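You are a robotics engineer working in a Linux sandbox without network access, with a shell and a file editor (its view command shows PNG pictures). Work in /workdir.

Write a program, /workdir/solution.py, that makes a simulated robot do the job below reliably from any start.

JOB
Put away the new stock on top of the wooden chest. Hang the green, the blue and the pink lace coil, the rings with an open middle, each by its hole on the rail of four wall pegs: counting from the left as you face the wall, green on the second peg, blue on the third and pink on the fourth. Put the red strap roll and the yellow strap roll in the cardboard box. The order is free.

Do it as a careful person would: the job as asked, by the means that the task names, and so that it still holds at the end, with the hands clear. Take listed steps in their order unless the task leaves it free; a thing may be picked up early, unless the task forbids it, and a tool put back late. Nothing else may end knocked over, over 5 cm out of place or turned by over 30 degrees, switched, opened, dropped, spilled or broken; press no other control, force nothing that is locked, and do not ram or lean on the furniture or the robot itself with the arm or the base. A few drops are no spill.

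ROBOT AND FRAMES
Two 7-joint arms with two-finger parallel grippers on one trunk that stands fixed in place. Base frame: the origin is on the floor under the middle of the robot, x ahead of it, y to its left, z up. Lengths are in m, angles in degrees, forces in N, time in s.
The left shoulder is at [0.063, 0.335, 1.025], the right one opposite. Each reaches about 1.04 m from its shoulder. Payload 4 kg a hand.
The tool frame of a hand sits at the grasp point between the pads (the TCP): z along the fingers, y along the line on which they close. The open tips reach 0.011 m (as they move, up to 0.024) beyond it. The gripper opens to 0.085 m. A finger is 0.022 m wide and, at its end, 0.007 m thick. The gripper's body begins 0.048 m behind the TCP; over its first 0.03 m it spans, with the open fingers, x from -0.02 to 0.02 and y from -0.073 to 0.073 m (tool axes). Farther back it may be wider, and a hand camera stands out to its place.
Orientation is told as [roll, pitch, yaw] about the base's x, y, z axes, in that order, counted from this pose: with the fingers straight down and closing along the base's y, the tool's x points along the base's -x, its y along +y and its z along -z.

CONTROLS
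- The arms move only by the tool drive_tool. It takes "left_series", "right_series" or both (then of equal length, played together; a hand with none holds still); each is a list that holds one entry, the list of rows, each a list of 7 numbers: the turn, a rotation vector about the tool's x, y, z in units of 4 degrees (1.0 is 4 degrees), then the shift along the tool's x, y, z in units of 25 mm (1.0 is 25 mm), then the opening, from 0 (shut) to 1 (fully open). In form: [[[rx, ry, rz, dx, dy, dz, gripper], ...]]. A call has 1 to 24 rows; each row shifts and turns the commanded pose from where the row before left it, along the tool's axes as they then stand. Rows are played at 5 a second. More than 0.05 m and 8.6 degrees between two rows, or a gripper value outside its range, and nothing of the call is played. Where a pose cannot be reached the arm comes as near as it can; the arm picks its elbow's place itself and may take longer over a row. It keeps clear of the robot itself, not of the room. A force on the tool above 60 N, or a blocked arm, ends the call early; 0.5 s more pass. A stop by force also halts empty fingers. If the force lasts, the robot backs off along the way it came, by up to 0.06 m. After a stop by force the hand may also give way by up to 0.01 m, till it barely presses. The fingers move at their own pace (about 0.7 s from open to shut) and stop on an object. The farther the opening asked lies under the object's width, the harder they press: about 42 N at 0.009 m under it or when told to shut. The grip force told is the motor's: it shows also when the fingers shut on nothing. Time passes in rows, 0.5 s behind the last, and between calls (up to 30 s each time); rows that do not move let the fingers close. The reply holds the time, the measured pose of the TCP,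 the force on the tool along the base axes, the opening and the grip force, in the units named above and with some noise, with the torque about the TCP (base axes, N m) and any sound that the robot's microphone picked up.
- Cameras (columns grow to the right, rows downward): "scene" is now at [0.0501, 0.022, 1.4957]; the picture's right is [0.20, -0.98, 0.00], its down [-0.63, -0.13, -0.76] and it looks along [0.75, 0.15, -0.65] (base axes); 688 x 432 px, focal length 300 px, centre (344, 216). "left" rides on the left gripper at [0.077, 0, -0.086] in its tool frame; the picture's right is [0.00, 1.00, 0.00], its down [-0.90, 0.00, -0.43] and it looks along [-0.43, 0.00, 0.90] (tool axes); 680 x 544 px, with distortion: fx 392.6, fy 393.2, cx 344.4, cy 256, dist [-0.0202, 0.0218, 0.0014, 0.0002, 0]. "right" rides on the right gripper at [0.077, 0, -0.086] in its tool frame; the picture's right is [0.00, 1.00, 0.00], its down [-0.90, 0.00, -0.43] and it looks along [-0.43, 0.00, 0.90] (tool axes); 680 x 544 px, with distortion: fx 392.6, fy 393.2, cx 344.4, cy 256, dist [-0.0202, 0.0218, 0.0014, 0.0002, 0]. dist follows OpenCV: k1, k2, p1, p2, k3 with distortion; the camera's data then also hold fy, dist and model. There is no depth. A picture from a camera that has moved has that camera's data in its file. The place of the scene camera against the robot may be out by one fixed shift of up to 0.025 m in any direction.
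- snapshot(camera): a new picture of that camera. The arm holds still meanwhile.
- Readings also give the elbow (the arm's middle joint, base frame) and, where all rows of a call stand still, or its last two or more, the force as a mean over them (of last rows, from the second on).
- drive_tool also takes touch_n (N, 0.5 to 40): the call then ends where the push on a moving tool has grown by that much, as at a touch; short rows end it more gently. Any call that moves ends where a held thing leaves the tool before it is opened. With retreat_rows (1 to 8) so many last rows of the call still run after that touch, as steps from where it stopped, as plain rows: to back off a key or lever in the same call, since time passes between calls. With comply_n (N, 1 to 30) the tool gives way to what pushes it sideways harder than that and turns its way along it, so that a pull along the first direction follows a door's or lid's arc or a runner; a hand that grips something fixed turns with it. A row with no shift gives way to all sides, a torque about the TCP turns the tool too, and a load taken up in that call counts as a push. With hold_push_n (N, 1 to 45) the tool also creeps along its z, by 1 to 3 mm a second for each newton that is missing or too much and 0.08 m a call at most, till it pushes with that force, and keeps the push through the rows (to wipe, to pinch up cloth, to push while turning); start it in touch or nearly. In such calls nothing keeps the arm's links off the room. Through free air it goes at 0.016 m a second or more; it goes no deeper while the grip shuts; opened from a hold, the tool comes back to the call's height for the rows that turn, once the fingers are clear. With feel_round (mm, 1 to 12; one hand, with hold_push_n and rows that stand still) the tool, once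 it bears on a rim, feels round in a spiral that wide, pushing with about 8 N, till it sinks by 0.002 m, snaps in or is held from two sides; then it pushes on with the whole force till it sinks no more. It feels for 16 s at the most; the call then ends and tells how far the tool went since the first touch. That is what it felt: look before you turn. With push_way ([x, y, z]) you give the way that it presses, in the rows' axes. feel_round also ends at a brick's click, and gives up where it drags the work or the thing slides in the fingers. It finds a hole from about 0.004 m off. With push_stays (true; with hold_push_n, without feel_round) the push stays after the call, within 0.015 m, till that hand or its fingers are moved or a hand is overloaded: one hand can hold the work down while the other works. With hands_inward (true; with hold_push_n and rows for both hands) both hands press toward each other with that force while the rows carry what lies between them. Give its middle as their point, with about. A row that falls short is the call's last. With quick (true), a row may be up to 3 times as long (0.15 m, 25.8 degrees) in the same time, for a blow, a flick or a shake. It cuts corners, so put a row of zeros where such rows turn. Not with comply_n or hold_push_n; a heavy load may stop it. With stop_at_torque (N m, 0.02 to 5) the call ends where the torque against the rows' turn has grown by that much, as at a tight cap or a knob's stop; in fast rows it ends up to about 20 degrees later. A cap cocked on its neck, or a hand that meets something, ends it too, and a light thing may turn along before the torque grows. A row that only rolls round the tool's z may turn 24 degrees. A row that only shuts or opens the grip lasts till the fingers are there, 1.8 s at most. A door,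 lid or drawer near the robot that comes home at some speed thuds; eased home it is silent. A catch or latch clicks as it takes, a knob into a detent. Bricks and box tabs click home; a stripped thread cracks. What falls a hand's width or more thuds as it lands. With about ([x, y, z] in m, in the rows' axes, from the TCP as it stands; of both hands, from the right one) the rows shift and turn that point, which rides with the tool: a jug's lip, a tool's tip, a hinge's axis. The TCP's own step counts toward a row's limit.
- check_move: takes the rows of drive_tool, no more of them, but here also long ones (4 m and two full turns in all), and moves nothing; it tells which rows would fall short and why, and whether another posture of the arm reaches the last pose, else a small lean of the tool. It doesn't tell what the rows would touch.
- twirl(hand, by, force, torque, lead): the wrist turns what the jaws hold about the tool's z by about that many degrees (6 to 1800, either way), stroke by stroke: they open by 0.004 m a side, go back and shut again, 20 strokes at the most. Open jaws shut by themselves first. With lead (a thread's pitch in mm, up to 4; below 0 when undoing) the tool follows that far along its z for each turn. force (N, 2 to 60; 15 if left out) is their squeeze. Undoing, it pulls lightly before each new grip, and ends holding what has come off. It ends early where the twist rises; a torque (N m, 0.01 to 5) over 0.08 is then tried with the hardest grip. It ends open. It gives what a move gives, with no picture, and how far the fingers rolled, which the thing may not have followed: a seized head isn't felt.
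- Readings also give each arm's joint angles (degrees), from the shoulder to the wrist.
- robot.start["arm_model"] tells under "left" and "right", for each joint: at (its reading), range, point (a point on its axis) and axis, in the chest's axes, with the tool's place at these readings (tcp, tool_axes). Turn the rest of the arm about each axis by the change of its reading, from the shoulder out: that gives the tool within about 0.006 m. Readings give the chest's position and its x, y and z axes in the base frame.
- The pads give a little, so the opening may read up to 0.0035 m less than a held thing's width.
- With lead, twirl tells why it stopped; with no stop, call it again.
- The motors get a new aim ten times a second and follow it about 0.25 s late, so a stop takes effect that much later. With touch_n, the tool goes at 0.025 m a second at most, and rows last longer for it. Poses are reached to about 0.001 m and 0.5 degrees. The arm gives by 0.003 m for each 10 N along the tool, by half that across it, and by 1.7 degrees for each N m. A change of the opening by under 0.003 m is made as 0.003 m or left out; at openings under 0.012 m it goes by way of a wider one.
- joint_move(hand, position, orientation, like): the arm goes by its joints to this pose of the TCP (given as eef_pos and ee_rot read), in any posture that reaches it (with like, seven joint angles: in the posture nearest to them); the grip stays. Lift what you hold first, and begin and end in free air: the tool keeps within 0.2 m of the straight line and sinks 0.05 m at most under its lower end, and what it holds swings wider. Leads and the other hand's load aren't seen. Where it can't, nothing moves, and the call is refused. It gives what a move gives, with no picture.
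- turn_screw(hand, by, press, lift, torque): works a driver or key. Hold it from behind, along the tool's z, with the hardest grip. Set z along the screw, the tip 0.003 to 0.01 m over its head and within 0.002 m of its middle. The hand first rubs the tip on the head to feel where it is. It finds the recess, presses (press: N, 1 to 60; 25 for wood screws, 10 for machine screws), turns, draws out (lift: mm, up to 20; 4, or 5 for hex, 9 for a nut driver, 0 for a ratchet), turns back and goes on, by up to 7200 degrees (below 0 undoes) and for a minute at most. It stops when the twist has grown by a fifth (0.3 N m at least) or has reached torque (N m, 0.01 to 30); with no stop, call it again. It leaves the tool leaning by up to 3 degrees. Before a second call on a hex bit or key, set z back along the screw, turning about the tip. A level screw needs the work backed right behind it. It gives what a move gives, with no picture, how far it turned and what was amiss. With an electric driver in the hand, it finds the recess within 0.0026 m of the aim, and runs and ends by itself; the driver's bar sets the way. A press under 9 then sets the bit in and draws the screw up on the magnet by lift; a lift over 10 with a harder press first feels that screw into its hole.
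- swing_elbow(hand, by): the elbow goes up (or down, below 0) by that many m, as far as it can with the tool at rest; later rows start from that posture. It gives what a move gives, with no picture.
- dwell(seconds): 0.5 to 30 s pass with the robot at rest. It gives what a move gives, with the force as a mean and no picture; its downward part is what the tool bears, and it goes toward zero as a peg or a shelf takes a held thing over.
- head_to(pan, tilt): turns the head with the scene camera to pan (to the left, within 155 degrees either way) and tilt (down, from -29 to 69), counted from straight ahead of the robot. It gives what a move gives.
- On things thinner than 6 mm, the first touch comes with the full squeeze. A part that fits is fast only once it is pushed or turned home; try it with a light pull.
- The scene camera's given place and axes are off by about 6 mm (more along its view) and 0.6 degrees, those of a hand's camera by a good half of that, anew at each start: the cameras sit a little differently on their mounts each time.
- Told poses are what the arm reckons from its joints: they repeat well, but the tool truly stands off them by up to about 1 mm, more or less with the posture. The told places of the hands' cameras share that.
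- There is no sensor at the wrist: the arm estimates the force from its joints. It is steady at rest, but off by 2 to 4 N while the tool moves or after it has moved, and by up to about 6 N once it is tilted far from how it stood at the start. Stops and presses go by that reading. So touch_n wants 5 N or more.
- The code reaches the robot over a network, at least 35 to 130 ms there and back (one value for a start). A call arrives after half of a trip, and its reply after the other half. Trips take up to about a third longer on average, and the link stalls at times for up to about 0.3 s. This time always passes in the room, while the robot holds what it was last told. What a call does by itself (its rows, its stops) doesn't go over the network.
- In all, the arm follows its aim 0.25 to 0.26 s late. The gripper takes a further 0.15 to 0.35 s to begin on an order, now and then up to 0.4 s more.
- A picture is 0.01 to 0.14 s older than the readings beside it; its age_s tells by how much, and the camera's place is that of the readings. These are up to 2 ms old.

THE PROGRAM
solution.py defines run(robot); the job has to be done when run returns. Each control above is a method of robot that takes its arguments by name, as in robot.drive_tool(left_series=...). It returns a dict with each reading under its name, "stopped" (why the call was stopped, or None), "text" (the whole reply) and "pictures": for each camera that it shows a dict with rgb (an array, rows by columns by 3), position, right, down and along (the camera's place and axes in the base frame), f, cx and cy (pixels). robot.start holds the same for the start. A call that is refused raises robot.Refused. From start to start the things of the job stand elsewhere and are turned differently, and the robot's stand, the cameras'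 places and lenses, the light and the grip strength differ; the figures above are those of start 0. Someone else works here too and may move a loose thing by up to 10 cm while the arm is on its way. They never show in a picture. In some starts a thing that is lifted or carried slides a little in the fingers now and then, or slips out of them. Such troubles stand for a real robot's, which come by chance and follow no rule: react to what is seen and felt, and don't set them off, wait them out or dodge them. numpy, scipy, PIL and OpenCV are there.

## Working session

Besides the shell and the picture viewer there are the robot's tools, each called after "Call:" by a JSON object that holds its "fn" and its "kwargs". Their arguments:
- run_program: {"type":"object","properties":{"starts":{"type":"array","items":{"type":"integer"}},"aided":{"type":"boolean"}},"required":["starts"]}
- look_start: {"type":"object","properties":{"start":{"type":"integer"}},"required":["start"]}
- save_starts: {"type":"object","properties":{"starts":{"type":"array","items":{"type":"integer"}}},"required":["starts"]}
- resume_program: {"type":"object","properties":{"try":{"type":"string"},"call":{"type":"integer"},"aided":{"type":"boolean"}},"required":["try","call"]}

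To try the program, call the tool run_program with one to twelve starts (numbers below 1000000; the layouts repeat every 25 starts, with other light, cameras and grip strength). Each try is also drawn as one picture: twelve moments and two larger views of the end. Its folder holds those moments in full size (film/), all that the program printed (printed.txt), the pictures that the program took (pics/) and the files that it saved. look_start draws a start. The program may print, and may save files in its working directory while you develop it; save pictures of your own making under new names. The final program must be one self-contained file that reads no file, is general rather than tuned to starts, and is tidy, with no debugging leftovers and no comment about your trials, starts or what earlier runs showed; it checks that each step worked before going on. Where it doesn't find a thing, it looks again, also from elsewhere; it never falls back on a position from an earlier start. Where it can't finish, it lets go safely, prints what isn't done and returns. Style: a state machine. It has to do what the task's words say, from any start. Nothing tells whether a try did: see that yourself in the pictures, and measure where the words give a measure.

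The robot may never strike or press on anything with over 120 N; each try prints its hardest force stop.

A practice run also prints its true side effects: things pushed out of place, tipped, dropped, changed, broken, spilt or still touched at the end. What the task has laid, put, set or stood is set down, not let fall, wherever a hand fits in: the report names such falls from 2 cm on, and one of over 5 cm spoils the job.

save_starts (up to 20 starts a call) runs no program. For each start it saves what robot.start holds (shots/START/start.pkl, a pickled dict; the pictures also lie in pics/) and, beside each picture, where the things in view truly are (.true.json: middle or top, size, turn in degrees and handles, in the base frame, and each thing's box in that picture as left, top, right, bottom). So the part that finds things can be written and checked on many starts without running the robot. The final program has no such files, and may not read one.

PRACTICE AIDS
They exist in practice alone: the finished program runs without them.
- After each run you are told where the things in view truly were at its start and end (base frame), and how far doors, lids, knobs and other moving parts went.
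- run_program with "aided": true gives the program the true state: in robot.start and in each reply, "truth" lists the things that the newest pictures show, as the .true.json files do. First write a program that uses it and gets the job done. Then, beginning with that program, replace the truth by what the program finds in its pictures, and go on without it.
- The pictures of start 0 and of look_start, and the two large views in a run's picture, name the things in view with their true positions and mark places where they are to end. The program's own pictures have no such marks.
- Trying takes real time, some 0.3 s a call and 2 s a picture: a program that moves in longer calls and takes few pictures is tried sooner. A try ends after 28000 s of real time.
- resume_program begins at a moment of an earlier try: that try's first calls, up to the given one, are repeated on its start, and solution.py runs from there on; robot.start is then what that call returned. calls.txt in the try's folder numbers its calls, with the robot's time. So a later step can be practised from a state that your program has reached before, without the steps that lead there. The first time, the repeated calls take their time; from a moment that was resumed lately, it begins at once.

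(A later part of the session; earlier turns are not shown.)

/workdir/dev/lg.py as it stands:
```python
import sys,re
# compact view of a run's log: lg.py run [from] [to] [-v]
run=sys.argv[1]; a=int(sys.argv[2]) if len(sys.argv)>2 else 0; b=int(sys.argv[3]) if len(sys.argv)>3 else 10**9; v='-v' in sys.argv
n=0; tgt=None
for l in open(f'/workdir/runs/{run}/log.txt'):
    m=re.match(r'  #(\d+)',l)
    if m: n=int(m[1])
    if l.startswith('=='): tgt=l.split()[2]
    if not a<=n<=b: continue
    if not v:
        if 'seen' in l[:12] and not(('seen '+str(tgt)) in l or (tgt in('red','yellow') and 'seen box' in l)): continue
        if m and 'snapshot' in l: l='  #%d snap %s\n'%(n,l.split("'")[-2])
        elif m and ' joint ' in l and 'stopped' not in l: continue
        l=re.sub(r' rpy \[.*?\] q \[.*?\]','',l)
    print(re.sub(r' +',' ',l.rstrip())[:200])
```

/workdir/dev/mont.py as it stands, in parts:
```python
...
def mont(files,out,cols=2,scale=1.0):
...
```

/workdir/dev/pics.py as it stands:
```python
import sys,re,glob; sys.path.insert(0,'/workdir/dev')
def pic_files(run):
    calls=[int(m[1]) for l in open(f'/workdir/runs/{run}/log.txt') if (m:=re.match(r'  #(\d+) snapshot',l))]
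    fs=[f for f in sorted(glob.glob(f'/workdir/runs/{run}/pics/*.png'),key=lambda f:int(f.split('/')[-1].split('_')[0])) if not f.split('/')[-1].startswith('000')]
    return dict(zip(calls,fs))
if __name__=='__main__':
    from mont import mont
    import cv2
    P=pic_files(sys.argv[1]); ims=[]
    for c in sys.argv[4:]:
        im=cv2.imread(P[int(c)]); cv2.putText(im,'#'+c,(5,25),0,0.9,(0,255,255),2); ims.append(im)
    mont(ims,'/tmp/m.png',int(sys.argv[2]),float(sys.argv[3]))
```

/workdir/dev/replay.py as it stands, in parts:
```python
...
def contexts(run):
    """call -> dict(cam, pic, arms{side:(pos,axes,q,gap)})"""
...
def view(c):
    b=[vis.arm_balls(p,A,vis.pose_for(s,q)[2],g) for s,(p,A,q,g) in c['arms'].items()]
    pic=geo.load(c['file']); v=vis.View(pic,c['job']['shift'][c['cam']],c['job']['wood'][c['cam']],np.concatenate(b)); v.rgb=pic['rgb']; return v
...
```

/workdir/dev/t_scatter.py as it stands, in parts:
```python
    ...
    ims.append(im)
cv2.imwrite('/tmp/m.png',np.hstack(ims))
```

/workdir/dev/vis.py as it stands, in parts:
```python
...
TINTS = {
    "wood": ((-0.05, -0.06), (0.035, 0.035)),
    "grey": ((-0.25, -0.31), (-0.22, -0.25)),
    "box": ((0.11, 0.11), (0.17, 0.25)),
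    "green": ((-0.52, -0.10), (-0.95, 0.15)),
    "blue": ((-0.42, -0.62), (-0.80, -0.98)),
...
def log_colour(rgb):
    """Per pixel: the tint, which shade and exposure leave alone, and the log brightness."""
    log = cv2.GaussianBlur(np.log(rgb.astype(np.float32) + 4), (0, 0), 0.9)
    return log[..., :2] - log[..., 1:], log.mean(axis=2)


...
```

```bash
cd /workdir && python3 dev/lg.py 016_start31 114 215 | cut -c1-170 | grep -v "snap\|plan grasp" | head -90; python3 dev/lg.py 016_start31 114 215 | grep -c .
```

```text
 #114 244.9 drive r p [0.7893, -0.1226, 1.1599] F [-2.6, -0.1, -0.4] gap 0.0848
== SURVEY blue call 114
 #115 249.4 drive r p [0.3315, -0.3301, 1.1027] F [-0.4, -0.2, -0.2] gap 0.0848
 #116 250.3 swing r p [0.3315, -0.33, 1.1028] F [-0.4, -0.2, -0.2] gap 0.0848
 seen blue [ 0.879 -0.1231 1.1489] yaw 129 lean 83 mf 0.0 dbt 4.0 (kept) | true [0.883, -0.119, 1.145] yaw 58 tilt 92 err [-4. -4.1 3.9]
== CHOOSE blue call 117
== AIM pink call 117
 #118 254.9 drive r p [0.5427, -0.2253, 0.9551] F [-0.4, -1.9, 1.3] gap 0.0848
 seen pink [ 0.54 -0.2223 0.8713] yaw 111 lean 0 mf 0.5 dbt 3.7 * | true [0.54, -0.222, 0.871] yaw 104 tilt 0 err [-0. -0.3 0.3]
 #120 257.4 drive r p [0.5405, -0.2226, 0.9535] F [0.0, -0.8, 0.9] gap 0.0848
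 seen pink [ 0.5403 -0.2225 0.8712] yaw 112 lean 0 mf 0.4 dbt 3.7 * | true [0.54, -0.222, 0.871] yaw 104 tilt 0 err [ 0.3 -0.5 0.2]
== GRASP pink call 121
 #122 261.9 drive r p [0.541, -0.2228, 0.8748] F [-1.7, -0.7, 1.8] gap 0.0848
 in hand [-0.0014 0. 0.006 ] level tilt -0 yaw 16 | true [0.54, -0.222, 0.871] yaw 104 tilt 0 err [ 0.4 0.5 -2.2]
 #124 264.5 drive r p [0.5406, -0.2228, 0.8759] F [-0.2, -0.6, 3.3] gap 0.0753
 #125 265.9 drive r p [0.5396, -0.2222, 0.9539] F [-1.4, -1.1, 0.9] gap 0.0748
== HANG pink call 125
 plan hanging cost 0.1 [ 0.8723 -0.2833 1.1565] heading -0 tilt 82 open 0.085 direct True (0.0s)
 #126 270.1 drive r p [0.7885, -0.2834, 1.1675] F [-3.6, 0.0, -1.7] gap 0.0748
 in hand [-0.0024 0.0008 0.0073] level tilt -0 yaw 13 | true [0.793, -0.284, 1.165] yaw 122 tilt 81 err [ 2.3 -0.3 -1. ]
 plan hanging cost 0.0 [ 0.8712 -0.2825 1.1578] heading -0 tilt 82 open 0.085 direct True (0.0s)
 #128 274.7 drive r p [0.8731, -0.2845, 1.1549] F [-3.3, 2.2, 1.1] gap 0.0748
 in hand [-0.0029 0.0009 0.0081] level tilt 0 yaw 12 | true [0.877, -0.285, 1.152] yaw 122 tilt 81 err [ 3.7 -0.4 -1.1]
 #130 278.7 drive r p [0.8722, -0.2828, 1.1509] F [-3.3, 0.5, 1.8] gap 0.0748 stopped in row 15 (right hand): the force on the tool changed by as much as was asked; the c
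 #131 280.2 drive r p [0.8721, -0.2843, 1.1507] F [-4.1, 1.2, -1.2] gap 0.0851
 #132 281.8 drive r p [0.7875, -0.2833, 1.1616] F [-3.0, 0.1, -0.9] gap 0.0851
== SURVEY pink call 132
 #133 285.4 drive r p [0.3297, -0.3295, 1.1007] F [-1.3, -2.2, 1.3] gap 0.0851
 seen pink [ 0.8797 -0.2852 1.1467] yaw 124 lean 81 mf 0.0 dbt 4.0 (kept) | true [0.882, -0.279, 1.146] yaw 101 tilt 88 err [-2.3 -6.2 0.7]
== CHOOSE pink call 134
== AIM red call 134
 #135 291.7 drive l p [0.658, 0.0673, 0.9562] F [-1.3, -0.2, -1.3] gap 0.0851
 seen red [0.6471 0.0699 0.8692] yaw 180 lean 0 mf 0.5 dbt 5.3 * | true [0.65, 0.071, 0.869] yaw 90 tilt 0 err [-2.9 -1.1 0.2]
== CHOOSE red call 136
== AIM pink call 136
 #137 293.9 drive l p [0.6383, 0.0733, 0.9678] F [-0.4, -0.3, -1.4] gap 0.0851
!! SETBACK AIM the pink one is not under the hand
== RECOVER pink call 138
 #139 296.0 drive l p [0.6384, 0.0733, 0.9673] F [-0.4, -0.1, -1.1] gap 0.0851
 #140 297.1 drive l p [0.6384, 0.0733, 0.9673] F [-0.2, 0.0, -1.2] gap 0.0851
== SURVEY pink call 140
 #141 300.3 drive l p [0.3303, 0.3311, 1.0997] F [-0.6, -0.2, -2.9] gap 0.0851
 seen pink [ 0.876 -0.2831 1.1494] yaw 99 lean 89 mf 0.4 dbt 18.0 * | true [0.882, -0.279, 1.146] yaw 101 tilt 88 err [-6. -4.1 3.4]
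== CHOOSE pink call 142
== AIM red call 142
 #143 305.4 drive l p [0.6485, 0.0704, 0.9533] F [-1.0, -0.5, -1.7] gap 0.0851
 seen red [0.6477 0.0699 0.869 ] yaw 180 lean 0 mf 0.6 dbt 4.9 * | true [0.65, 0.071, 0.869] yaw 90 tilt 0 err [-2.3 -1.1 -0. ]
== CHOOSE red call 144
== AIM pink call 144
 #145 308.8 drive l p [0.6467, 0.0731, 0.9557] F [-1.6, 0.4, -2.5] gap 0.0851
 seen pink [0.6485 0.0665 0.8709] yaw 168 lean 0 mf 1.9 dbt 7.4 * | true [0.65, 0.071, 0.869] yaw 90 tilt 0 err [-1.5 -4.5 1.9]
 #147 312.6 drive l p [0.6491, 0.066, 0.9542] F [-1.0, -0.4, -3.2] gap 0.0851
!! SETBACK AIM the pink one is not under the hand
== RECOVER pink call 148
 #149 314.6 drive l p [0.649, 0.066, 0.9546] F [-1.0, -0.6, -2.9] gap 0.0851
 #150 315.8 drive l p [0.649, 0.066, 0.9546] F [-1.0, -0.5, -3.0] gap 0.0851
== SURVEY pink call 150
 #151 319.8 drive l p [0.3324, 0.3312, 1.1006] F [-0.8, -0.6, -1.6] gap 0.0851
 seen pink [ 0.8757 -0.283 1.1493] yaw 100 lean 88 mf 0.4 dbt 18.1 * | true [0.882, -0.279, 1.146] yaw 101 tilt 88 err [-6.3 -4. 3.3]
== CHOOSE pink call 152
== AIM red call 152
 #153 325.8 drive l p [0.6462, 0.0707, 0.9543] F [-1.5, -1.1, -2.6] gap 0.0851
 seen red [0.6474 0.0695 0.869 ] yaw 180 lean 0 mf 0.6 dbt 4.8 * | true [0.65, 0.071, 0.869] yaw 90 tilt 0 err [-2.6 -1.5 -0. ]
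== CHOOSE red call 154
== AIM pink call 154
 #155 329.2 drive l p [0.6528, 0.0751, 0.954] F [-1.3, 0.6, -2.1] gap 0.0851
 seen pink [0.6486 0.0659 0.8712] yaw 155 lean 0 mf 0.2 dbt 5.8 * | true [0.65, 0.071, 0.869] yaw 90 tilt 0 err [-1.4 -5.1 2.2]
 #157 333.8 drive l p [0.6483, 0.0655, 0.9547] F [-0.2, 1.3, -1.4] gap 0.0851
!! SETBACK AIM the pink one is not under the hand
== RECOVER pink call 158
 #159 335.9 drive l p [0.6483, 0.0654, 0.9549] F [-0.2, 1.2, -1.2] gap 0.0851
 #160 337.1 drive l p [0.6483, 0.0654, 0.9549] F [-0.1, 1.3, -1.4] gap 0.0851
== SURVEY pink call 160
 #161 341.0 drive l p [0.331, 0.3299, 1.0999] F [-1.1, 0.3, -1.4] gap 0.0851
 seen pink [ 0.8749 -0.2829 1.1498] yaw 105 lean 85 mf 0.4 dbt 18.1 * | true [0.882, -0.279, 1.146] yaw 101 tilt 88 err [-7.1 -3.9 3.8]
== CHOOSE pink call 162
== AIM red call 162
 #163 347.0 drive l p [0.6482, 0.0713, 0.9546] F [-1.0, 0.8, -1.0] gap 0.0851
 seen red [0.6473 0.0696 0.8692] yaw 180 lean 0 mf 0.5 dbt 5.0 * | true [0.65, 0.071, 0.869] yaw 90 tilt 0 err [-2.7 -1.4 0.2]
 #165 351.4 drive l p [0.6454, 0.0671, 0.9586] F [0.1, 0.8, -1.6] gap 0.0851
 #166 352.9 swing l p [0.6456, 0.0671, 0.959] F [-0.3, -0.7, -1.8] gap 0.0851
 seen box [0.6267 0.2603 0.8854] yaw 47 lean 0 mf 0.1 dbt 3.8 (kept) | true [0.626, 0.262, 0.885] yaw 47 tilt 0 err [ 0.7 -1.7 0.4]
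 seen red [0.6498 0.0699 0.8692] yaw 0 lean 0 mf 0.2 dbt 3.0 * | true [0.65, 0.071, 0.869] yaw 90 tilt 0 err [-0.2 -1.1 0.2]
== GRASP red call 167
 #168 357.8 drive l p [0.6458, 0.0674, 0.8775] F [-1.2, -1.3, -0.7] gap 0.0851
 in hand [-0.0044 0.0017 0.0099] level tilt 50 yaw 66 | true [0.65, 0.071, 0.869] yaw 90 tilt 0 err [-0.1 -0.7 -1.3]
 #170 360.1 drive l p [0.6455, 0.0667, 0.8779] F [0.9, -1.9, 1.8] gap 0.0748
 #171 361.7 drive l p [0.6453, 0.0681, 0.9575] F [0.5, -1.7, -1.9] gap 0.0748
== RELAY red call 171
 plan relay cost 1.5 [ 0.5962 -0.0682 0.8791] heading -30 tilt 50 open 0.085 direct True (0.2s)
207
```

View /workdir/runs/016_start31/film.png

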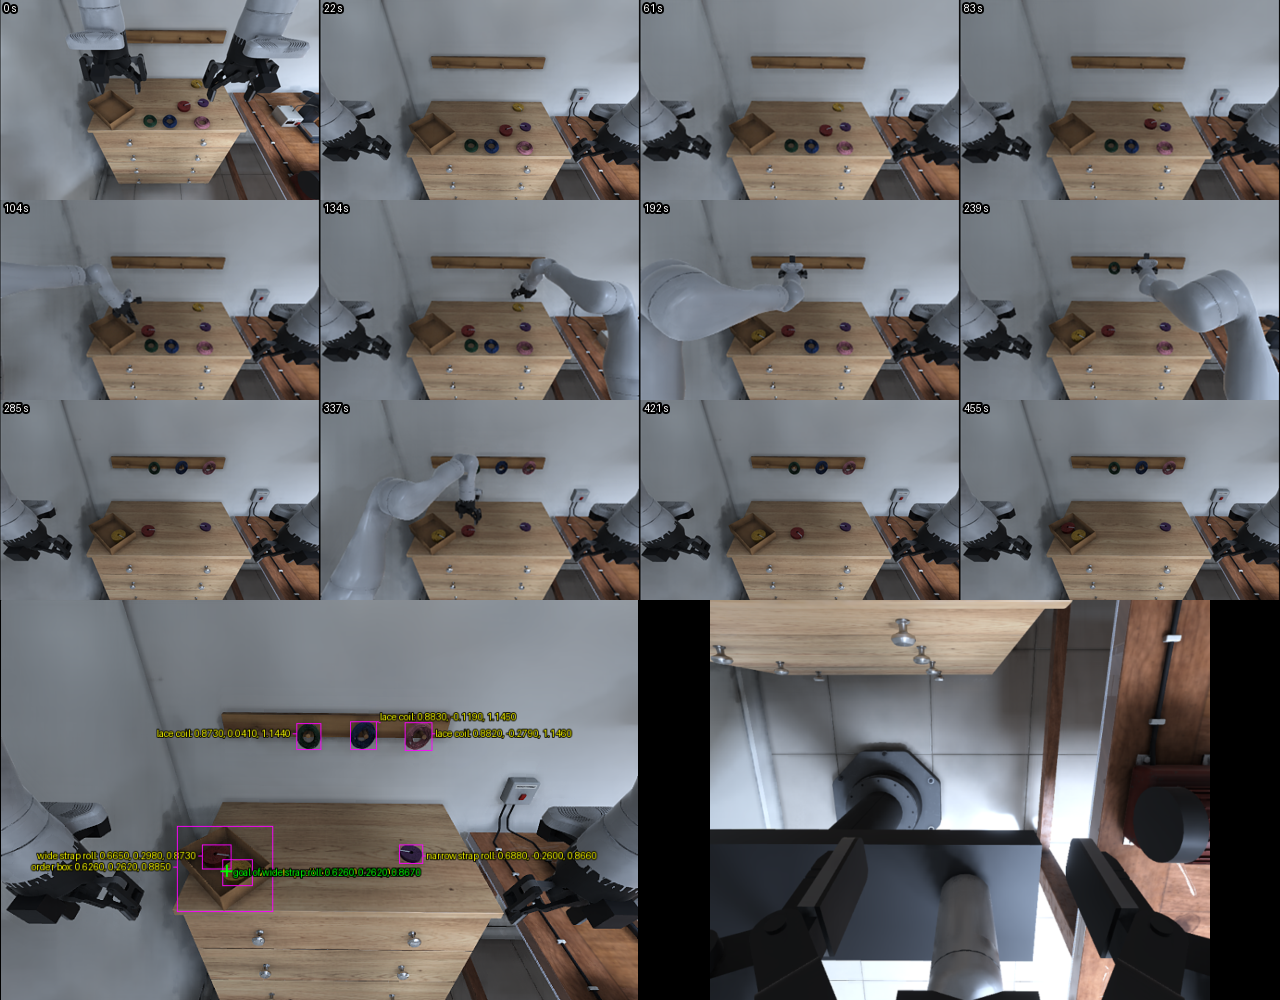

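```bash
cd /workdir/dev && cat > t_rp.py <<'EOF'
from replay import *; from vis import *; from mont import mont
ims=[]
for a in sys.argv[1:]:
    run,n=a.split(':'); c=contexts(run)[int(n)]; v=view(c)
    t,b=log_colour(v.rgb); t=t-c['job']['wood'][c['cam']]
    im=v.rgb[:,:,::-1].copy()
    for name,col in (('red',(0,255,255)),('pink',(255,255,0))):
        cv2.drawContours(im,cv2.findContours(v.cores[name].astype(np.uint8),cv2.RETR_LIST,1)[0],-1,col,1)
    ims.append(im)
    sc=np.zeros((544,680,3),np.uint8); f=lambda t:(int(200+t[0]*500),int(100-t[1]*700))
    for p in t.reshape(-1,2)[::7]: cv2.circle(sc,f(p),0,(200,200,200))
    for name,(p,q) in TINTS.items(): cv2.line(sc,f(p),f(q),(0,0,255),2); cv2.putText(sc,name,f(q),0,0.5,(0,255,255),1)
    ims.append(sc)
mont(ims,'/tmp/m.png',4,0.7)
EOF
python3 t_rp.py 016_start31:136 016_start31:156 016_start31:121 016_start31:123 016_start31:32 016_start31:34
```

```text
(no output)
```

View /tmp/m.png

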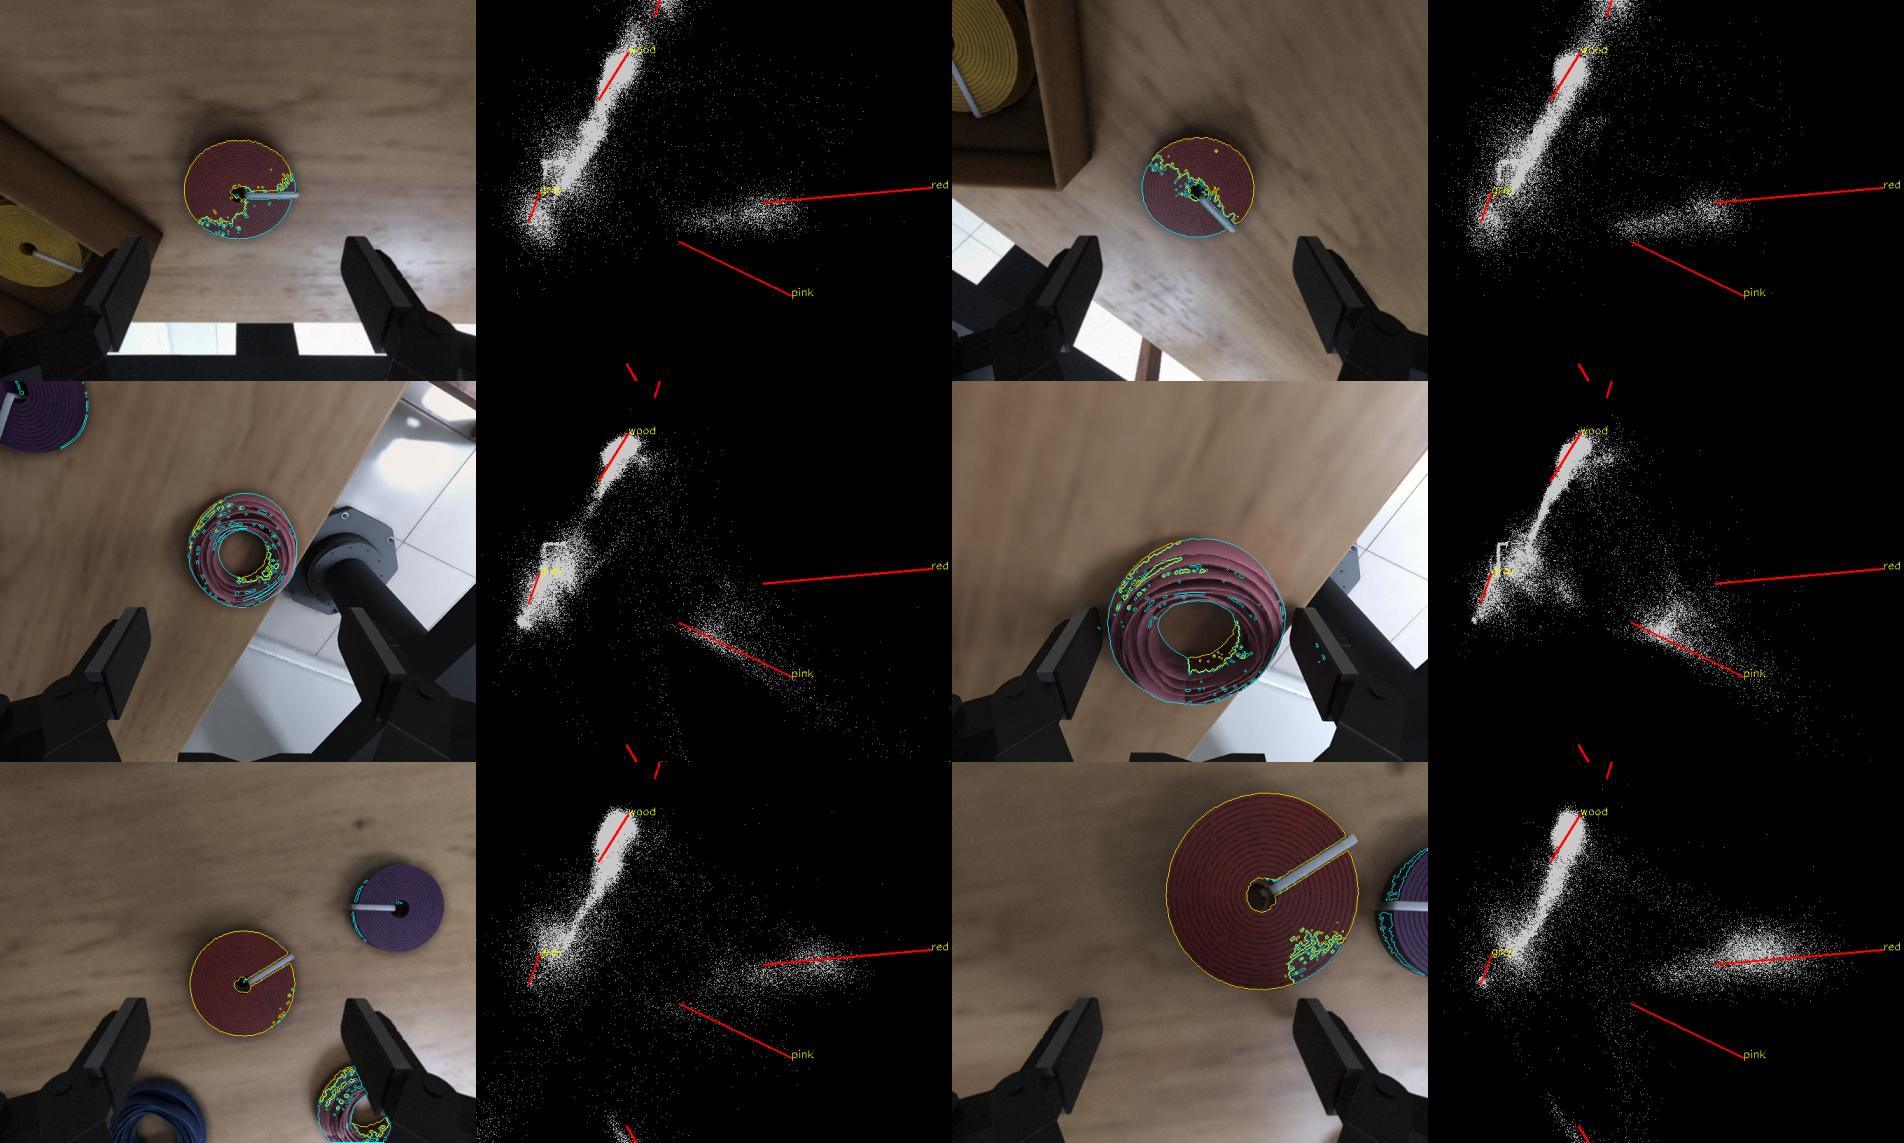

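```bash
cd /workdir; ls dev runs | head -100; wc -l dev/p*.py; cat dev/p0_head.py
```

```text
dev:
base.py
blobs.pkl
build.sh
cal.pkl
data.py
dbg.py
exp2.py
geo.py
lg.py
mk_blobs.py
mont.py
old
p0_head.py
p1_vision.py
p2_room.py
p3_job.py
pics.py
replay.py
t_box.py
t_boxthr.py
t_fit.py
t_hand.py
t_obs.py
t_ov.py
t_plan.py
t_rp.py
t_scatter.py
t_shape.py
t_tint.py
t_truecal.py
t_vis.py
truecal.pkl
truths.pkl
vis.py

runs:
002_start1
003_start0
004_start1
005_start1
006_start1
007_start1
008_start0
008_start1
008_start10
008_start11
008_start2
008_start3
008_start4
008_start5
008_start6
008_start7
008_start8
008_start9
009_start4
010_start4
011_start4
012_start4
013_start0
013_start5
014_start0
015_start0
016_start1
016_start27
016_start28
016_start31
016_start32
016_start33
  250 dev/p0_head.py
  374 dev/p1_vision.py
  489 dev/p2_room.py
  378 dev/p3_job.py
   12 dev/pics.py
 1503 total
"""Hang three lace coils on their wall pegs and put two strap rolls in the box.

Job is a state machine. It measures the chest's top and the pegs, and then
handles one thing at a time: survey, aim, grasp, and then hang it, box it or set
it down where a better grasp can be had. What is done is read from pictures.

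Lengths are in metres, angles in degrees and forces in newtons.
"""

import itertools
from collections import Counter
from contextlib import suppress
from dataclasses import dataclass, replace
from enum import Enum, auto

import cv2
import numpy as np
from scipy.ndimage import map_coordinates
from scipy.spatial.transform import Rotation

# ------------------------------------------------------------------- the job

PEG_OF = {"green": 1, "blue": 2, "pink": 3}  # counted from 0, from the left
ROLLS = ("red", "yellow")
STOCK = (*ROLLS, *PEG_OF)
ROUND = (*STOCK, "purple")  # the purple roll stays where it is

# Half length, half width and half height of each thing.
SHAPES = {
    "box": (0.1100, 0.0750, 0.025),
    "green": (0.0385, 0.0340, 0.011),
    "blue": (0.0415, 0.0372, 0.011),
    "pink": (0.0422, 0.0383, 0.011),
    "red": (0.0375, 0.0375, 0.009),
    "yellow": (0.0375, 0.0375, 0.009),
    "purple": (0.0310, 0.0310, 0.006),
}
# A coil is a low cone, widest at a ridge this high over its underside.
RIDGE = 0.006
# Its side: how far it lies inside the ridge, at heights from the underside to the top.
COIL_SIDE = np.array([(0.003, 0), (0, RIDGE), (0.0055, 0.018), (0.013, 0.0215)])
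HOLE_RADIUS = 0.016
CARDBOARD = 0.003  # thickness of the box's walls and floor
CHEST_DEPTH, CHEST_WIDTH = 0.45, 0.80
ELBOW_ROOM = 0.13  # how far the arms may go beyond the chest's ends

PEG_COUNT = 4
PEG_RADIUS = 0.0055
PEG_REACH = 0.107  # from the wall to a peg's tip
PEG_RISE = 8.0

# Tints (log R/G, log G/B), counted from that of the chest's wood: from pale in a sheen to deep.
TINTS = {
    "wood": ((-0.05, -0.06), (0.035, 0.035)),
    "grey": ((-0.25, -0.31), (-0.22, -0.25)),
    "box": ((0.11, 0.11), (0.17, 0.25)),
    "green": ((-0.52, -0.10), (-0.95, 0.15)),
    "blue": ((-0.42, -0.62), (-0.80, -0.98)),
    "pink": ((0.18, -0.35), (0.50, -0.46)),
    "red": ((0.42, -0.27), (0.90, -0.24)),
    "yellow": ((0.0, 0.28), (0.08, 0.90)),
    "purple": ((0.03, -0.60), (0.30, -0.93)),
}

# ----------------------------------------------------------------- the robot

SIDES = {"left": 1, "right": -1}
SHOULDER = np.array([0.06, 0.33, 1.0246])
UPPER_ARM, FOREARM, HAND = 0.4208, 0.3143, 0.3095
JOINT_LOW = np.array([-170, -120, -170, 14, -170, -115, -170])
JOINT_HIGH = np.array([170, 120, 170, 140, 170, 115, 170])
AXES_AT_ZERO = np.diag([-1.0, 1.0, -1.0])  # the tool's, where roll, pitch and yaw read 0
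ROW_TURN, ROW_SHIFT, MAX_ROWS = 4, 0.025, 24
MAX_GAP = 0.085
FINGER_HALF_WIDTH = 0.011
CAMERA_IN_TOOL = np.array([0.077, 0.0, -0.086])
CAMERA_AXES = np.array([[0.0, -0.903, -0.430], [1.0, 0.0, 0.0], [0.0, -0.430, 0.903]])

# Balls (x, y, z, radius) that cover the hand and the wrist, in the tool frame.
HAND_BALLS = np.array(
    [(0, y, z, 0.023) for y in (-0.052, -0.026, 0, 0.026, 0.052) for z in (-0.064, -0.088)]
    + [(0.052, y, -0.148, 0.032) for y in (-0.025, 0.025)]
    + [(0.081, 0, -0.103, 0.027), (-0.033, 0, -0.105, 0.031)]
    + [(0, 0, z, 0.050) for z in (-0.125, -0.165, -0.205)]
    + [(0, 0, -0.255, 0.065), (0, 0, -HAND, 0.080)]
)
# Balls that cover a finger, counted from the middle of the inner edge of its tip.
FINGER_BALLS = np.array(
    [(x, 0.004, z, 0.005) for x in (-0.006, 0.006) for z in (-0.005, -0.013, -0.021, -0.030)]
    + [(0, 0.007, -0.022, 0.008), (0, 0.005, -0.040, 0.014), (0, 0.014, -0.055, 0.016)]
)
FOREARM_RADIUS = 0.06

AHEAD, UP = np.array([1.0, 0.0, 0.0]), np.array([0.0, 0.0, 1.0])
NO_BALLS = np.empty((0, 4))

# --------------------------------------------------------------- how to work

GUARD, GENTLE = 9, 5  # the force that ends a brisk move, and a slow one
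HOVER = 0.08  # how high a hand stays over the pose in which it takes or leaves a thing
DESCENT = np.outer((0, 0.3, 0.6, 1), HOVER * UP)
PARK = np.array([0.33, 0.33, 1.10])  # of the left hand, out of the head's view of the chest
TILTS = (0, 10, 20, 30, 40, 50)
TIGHT, ROOMY = 0.0015, 0.012  # the least and the wished-for clearance
RELAY_COST = 12
THREADED = 0.036  # how far beyond the peg's tip a coil is hung
STAND_OFF = 0.085  # how far back from there the hand lines up
DETOURS = np.array([[0, 0, 0.07], [-0.08, 0, 0], [-0.1, 0, 0.08], [-0.2, 0, 0.1]])
MISFIT = 0.0038  # the worst match of an outline that still counts as the thing
MAX_TRIES, MAX_SETBACKS = 10, 40

# Places for a hand's camera; the later ones serve when the first has not been enough.
# Ahead, aside, up and the hand's tilt, in the base frame:
OVERVIEWS = ((0.425, 0.255, 1.33, 55), (0.385, 0.19, 1.33, 60), (0.465, 0.205, 1.33, 50))
# Back and up from the rail:
PEG_VIEWS = ((0.35, 0.305), (0.32, 0.31), (0.37, 0.29))
# Back from the wall, aside, up from the top, and the hand's tilt:
SEARCH_VIEWS = ((0.45, 0.22, 0.46, 55), (0.27, 0.2, 0.42, 45))


class Setback(Exception):
    """A step did not work out."""


# ------------------------------------------------------------------ geometry


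def unit(v):
    return v / np.linalg.norm(v, axis=-1, keepdims=True)


def turn(axis, degrees):
    """Rotation matrices about one of the axes "x", "y" or "z"."""
    vectors = np.multiply.outer(np.radians(degrees), np.eye(3)["xyz".index(axis)])
    matrices = Rotation.from_rotvec(vectors.reshape(-1, 3)).as_matrix()
    return matrices.reshape(*np.shape(degrees), 3, 3)


def hand_axes(heading, tilt):
    """Tool axes with the fingers leaning from straight down toward a heading, camera ahead."""
    return turn("z", heading) @ turn("y", -np.asarray(tilt)) @ np.diag([1.0, -1.0, -1.0])


def turn_between(axes_a, axes_b):
    """The rotation vectors that lead from the first axes to the second, in the first."""
    return Rotation.from_matrix(np.swapaxes(axes_a, -1, -2) @ axes_b).as_rotvec(degrees=True)


def angle_between(axes_a, axes_b):
    return np.linalg.norm(turn_between(axes_a, axes_b), axis=-1)


def bearing(v):
    return np.degrees(np.arctan2(v[..., 1], v[..., 0]))


def grid(*ranges):
    """Every combination of the values, one to a row."""
    return np.array(list(itertools.product(*ranges)), float)


def compass(count):
    """Level unit vectors, evenly spread."""
    return turn("z", np.arange(count) * 360 / count)[:, :, 0]


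def on_plane(origin, rays, point, normal=UP):
    """Where rays from an origin meet a plane."""
    return origin + rays * ((point - origin) @ normal / (rays @ normal))[..., None]


def crossing(origins, rays, within):
    """The point where most of the rays meet, or None if no two of them do."""
    origins, rays = np.array(origins), np.array(rays)
    while len(rays) >= 2:
        across = np.eye(3) - rays[:, :, None] * rays[:, None, :]
        pull = np.einsum("nij,nj->i", across, origins)
        point = np.linalg.lstsq(across.sum(axis=0), pull, rcond=None)[0]
        misses = np.linalg.norm(np.cross(point - origins, rays), axis=1)
        if misses.max() < within:
            return point
        origins, rays = (np.delete(v, misses.argmax(), axis=0) for v in (origins, rays))
    return None


def tip_reach(gap):
    """How far the fingertips stand beyond the TCP: they swing forward as they close."""
    return np.sqrt(0.0575**2 - (gap / 2 - 0.0055) ** 2) - 0.033


def within_limits(joints):
    return ((joints > JOINT_LOW) & (joints < JOINT_HIGH)).all(axis=-1)


def joints_for(side, positions, axes):
    """The elbow-up postures for tool poses; NaN where the arm can't take the pose."""
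    sign = SIDES[side]
    span = positions - HAND * axes[..., 2] - SHOULDER * [1, sign, 1]
    length = np.linalg.norm(span, axis=-1)
    cosine = (length**2 - UPPER_ARM**2 - FOREARM**2) / (2 * UPPER_ARM * FOREARM)
    bend = np.arccos(np.clip(cosine, -1, 1))
    sag = np.arctan2(FOREARM * np.sin(bend), UPPER_ARM + FOREARM * np.cos(bend))
    lift, bend = np.degrees(np.arccos(span[..., 2] / length) - sag), np.degrees(bend)
    forearm = turn("z", bearing(span)) @ turn("y", lift + bend)
    wrist = np.swapaxes(forearm, -1, -2) @ axes @ np.diag([-1.0, -1.0, 1.0])
    twist = (bearing(wrist[..., 2]) + 90) % 180 - 90
    wrist = turn("z", -twist) @ wrist
    pitch = np.degrees(np.arctan2(wrist[..., 0, 2], wrist[..., 2, 2]))
    roll = np.degrees(np.arctan2(wrist[..., 1, 0], wrist[..., 1, 1]))
    joints = [-sign * bearing(span), lift, 0 * lift, bend, sign * twist, pitch, sign * roll]
    joints = np.stack(joints, axis=-1)
    return np.where(within_limits(joints)[..., None], joints, np.nan)


def pose_for(side, joints):
    """The tool's position and axes, and the elbow's position, in these postures."""
    sign = SIDES[side]
    q = np.moveaxis(joints, -1, 0)
    upper = turn("z", -sign * q[0]) @ turn("y", q[1])
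    fore = upper @ turn("z", sign * q[2]) @ turn("y", q[3])
    hand = fore @ turn("z", sign * q[4]) @ turn("y", q[5]) @ turn("z", sign * q[6])
    elbow = SHOULDER * [1, sign, 1] + UPPER_ARM * upper[..., 2]
    position = elbow + FOREARM * fore[..., 2] + HAND * hand[..., 2]
    return position, hand @ np.diag([-1.0, -1.0, 1.0]), elbow


def straight_path(side, start, goal, count):
    """Postures in which the tool goes straight while the wrist's joints turn evenly."""
    joints = np.linspace(start, goal, count)
    line = np.linspace(*pose_for(side, joints[[0, -1]])[0], count)
    nudges = np.eye(7)[[0, 1, 3]]
    for _ in range(6):
        positions = pose_for(side, joints)[0]
        slopes = pose_for(side, joints[:, None] + nudges)[0] - positions[:, None]
        stiffness = slopes @ np.swapaxes(slopes, 1, 2) + 0.002**2 * np.eye(3)
        joints += np.linalg.solve(stiffness, slopes @ (line - positions)[..., None])[..., 0] @ nudges
    return joints


def arm_balls(positions, axes, elbows, gap, held=None):
    """Balls (x, y, z, radius) that cover the arm from its elbow on, and what it holds."""
    finger = FINGER_BALLS + [0, gap / 2, tip_reach(gap), 0]
    parts = [HAND_BALLS, finger, finger * [1, -1, 1, 1], held.balls() if held else NO_BALLS]
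    balls = np.concatenate(parts)
    centres = positions[..., None, :] + balls[:, :3] @ np.swapaxes(axes, -1, -2)
    forearm = np.linspace(elbows, positions - HAND * axes[..., 2], 5, endpoint=False, axis=-2)
    centres = np.concatenate([centres, forearm], axis=-2)
    radii = np.append(balls[:, 3], [FOREARM_RADIUS] * 5)
    return np.insert(centres, 3, radii, axis=-1)
```

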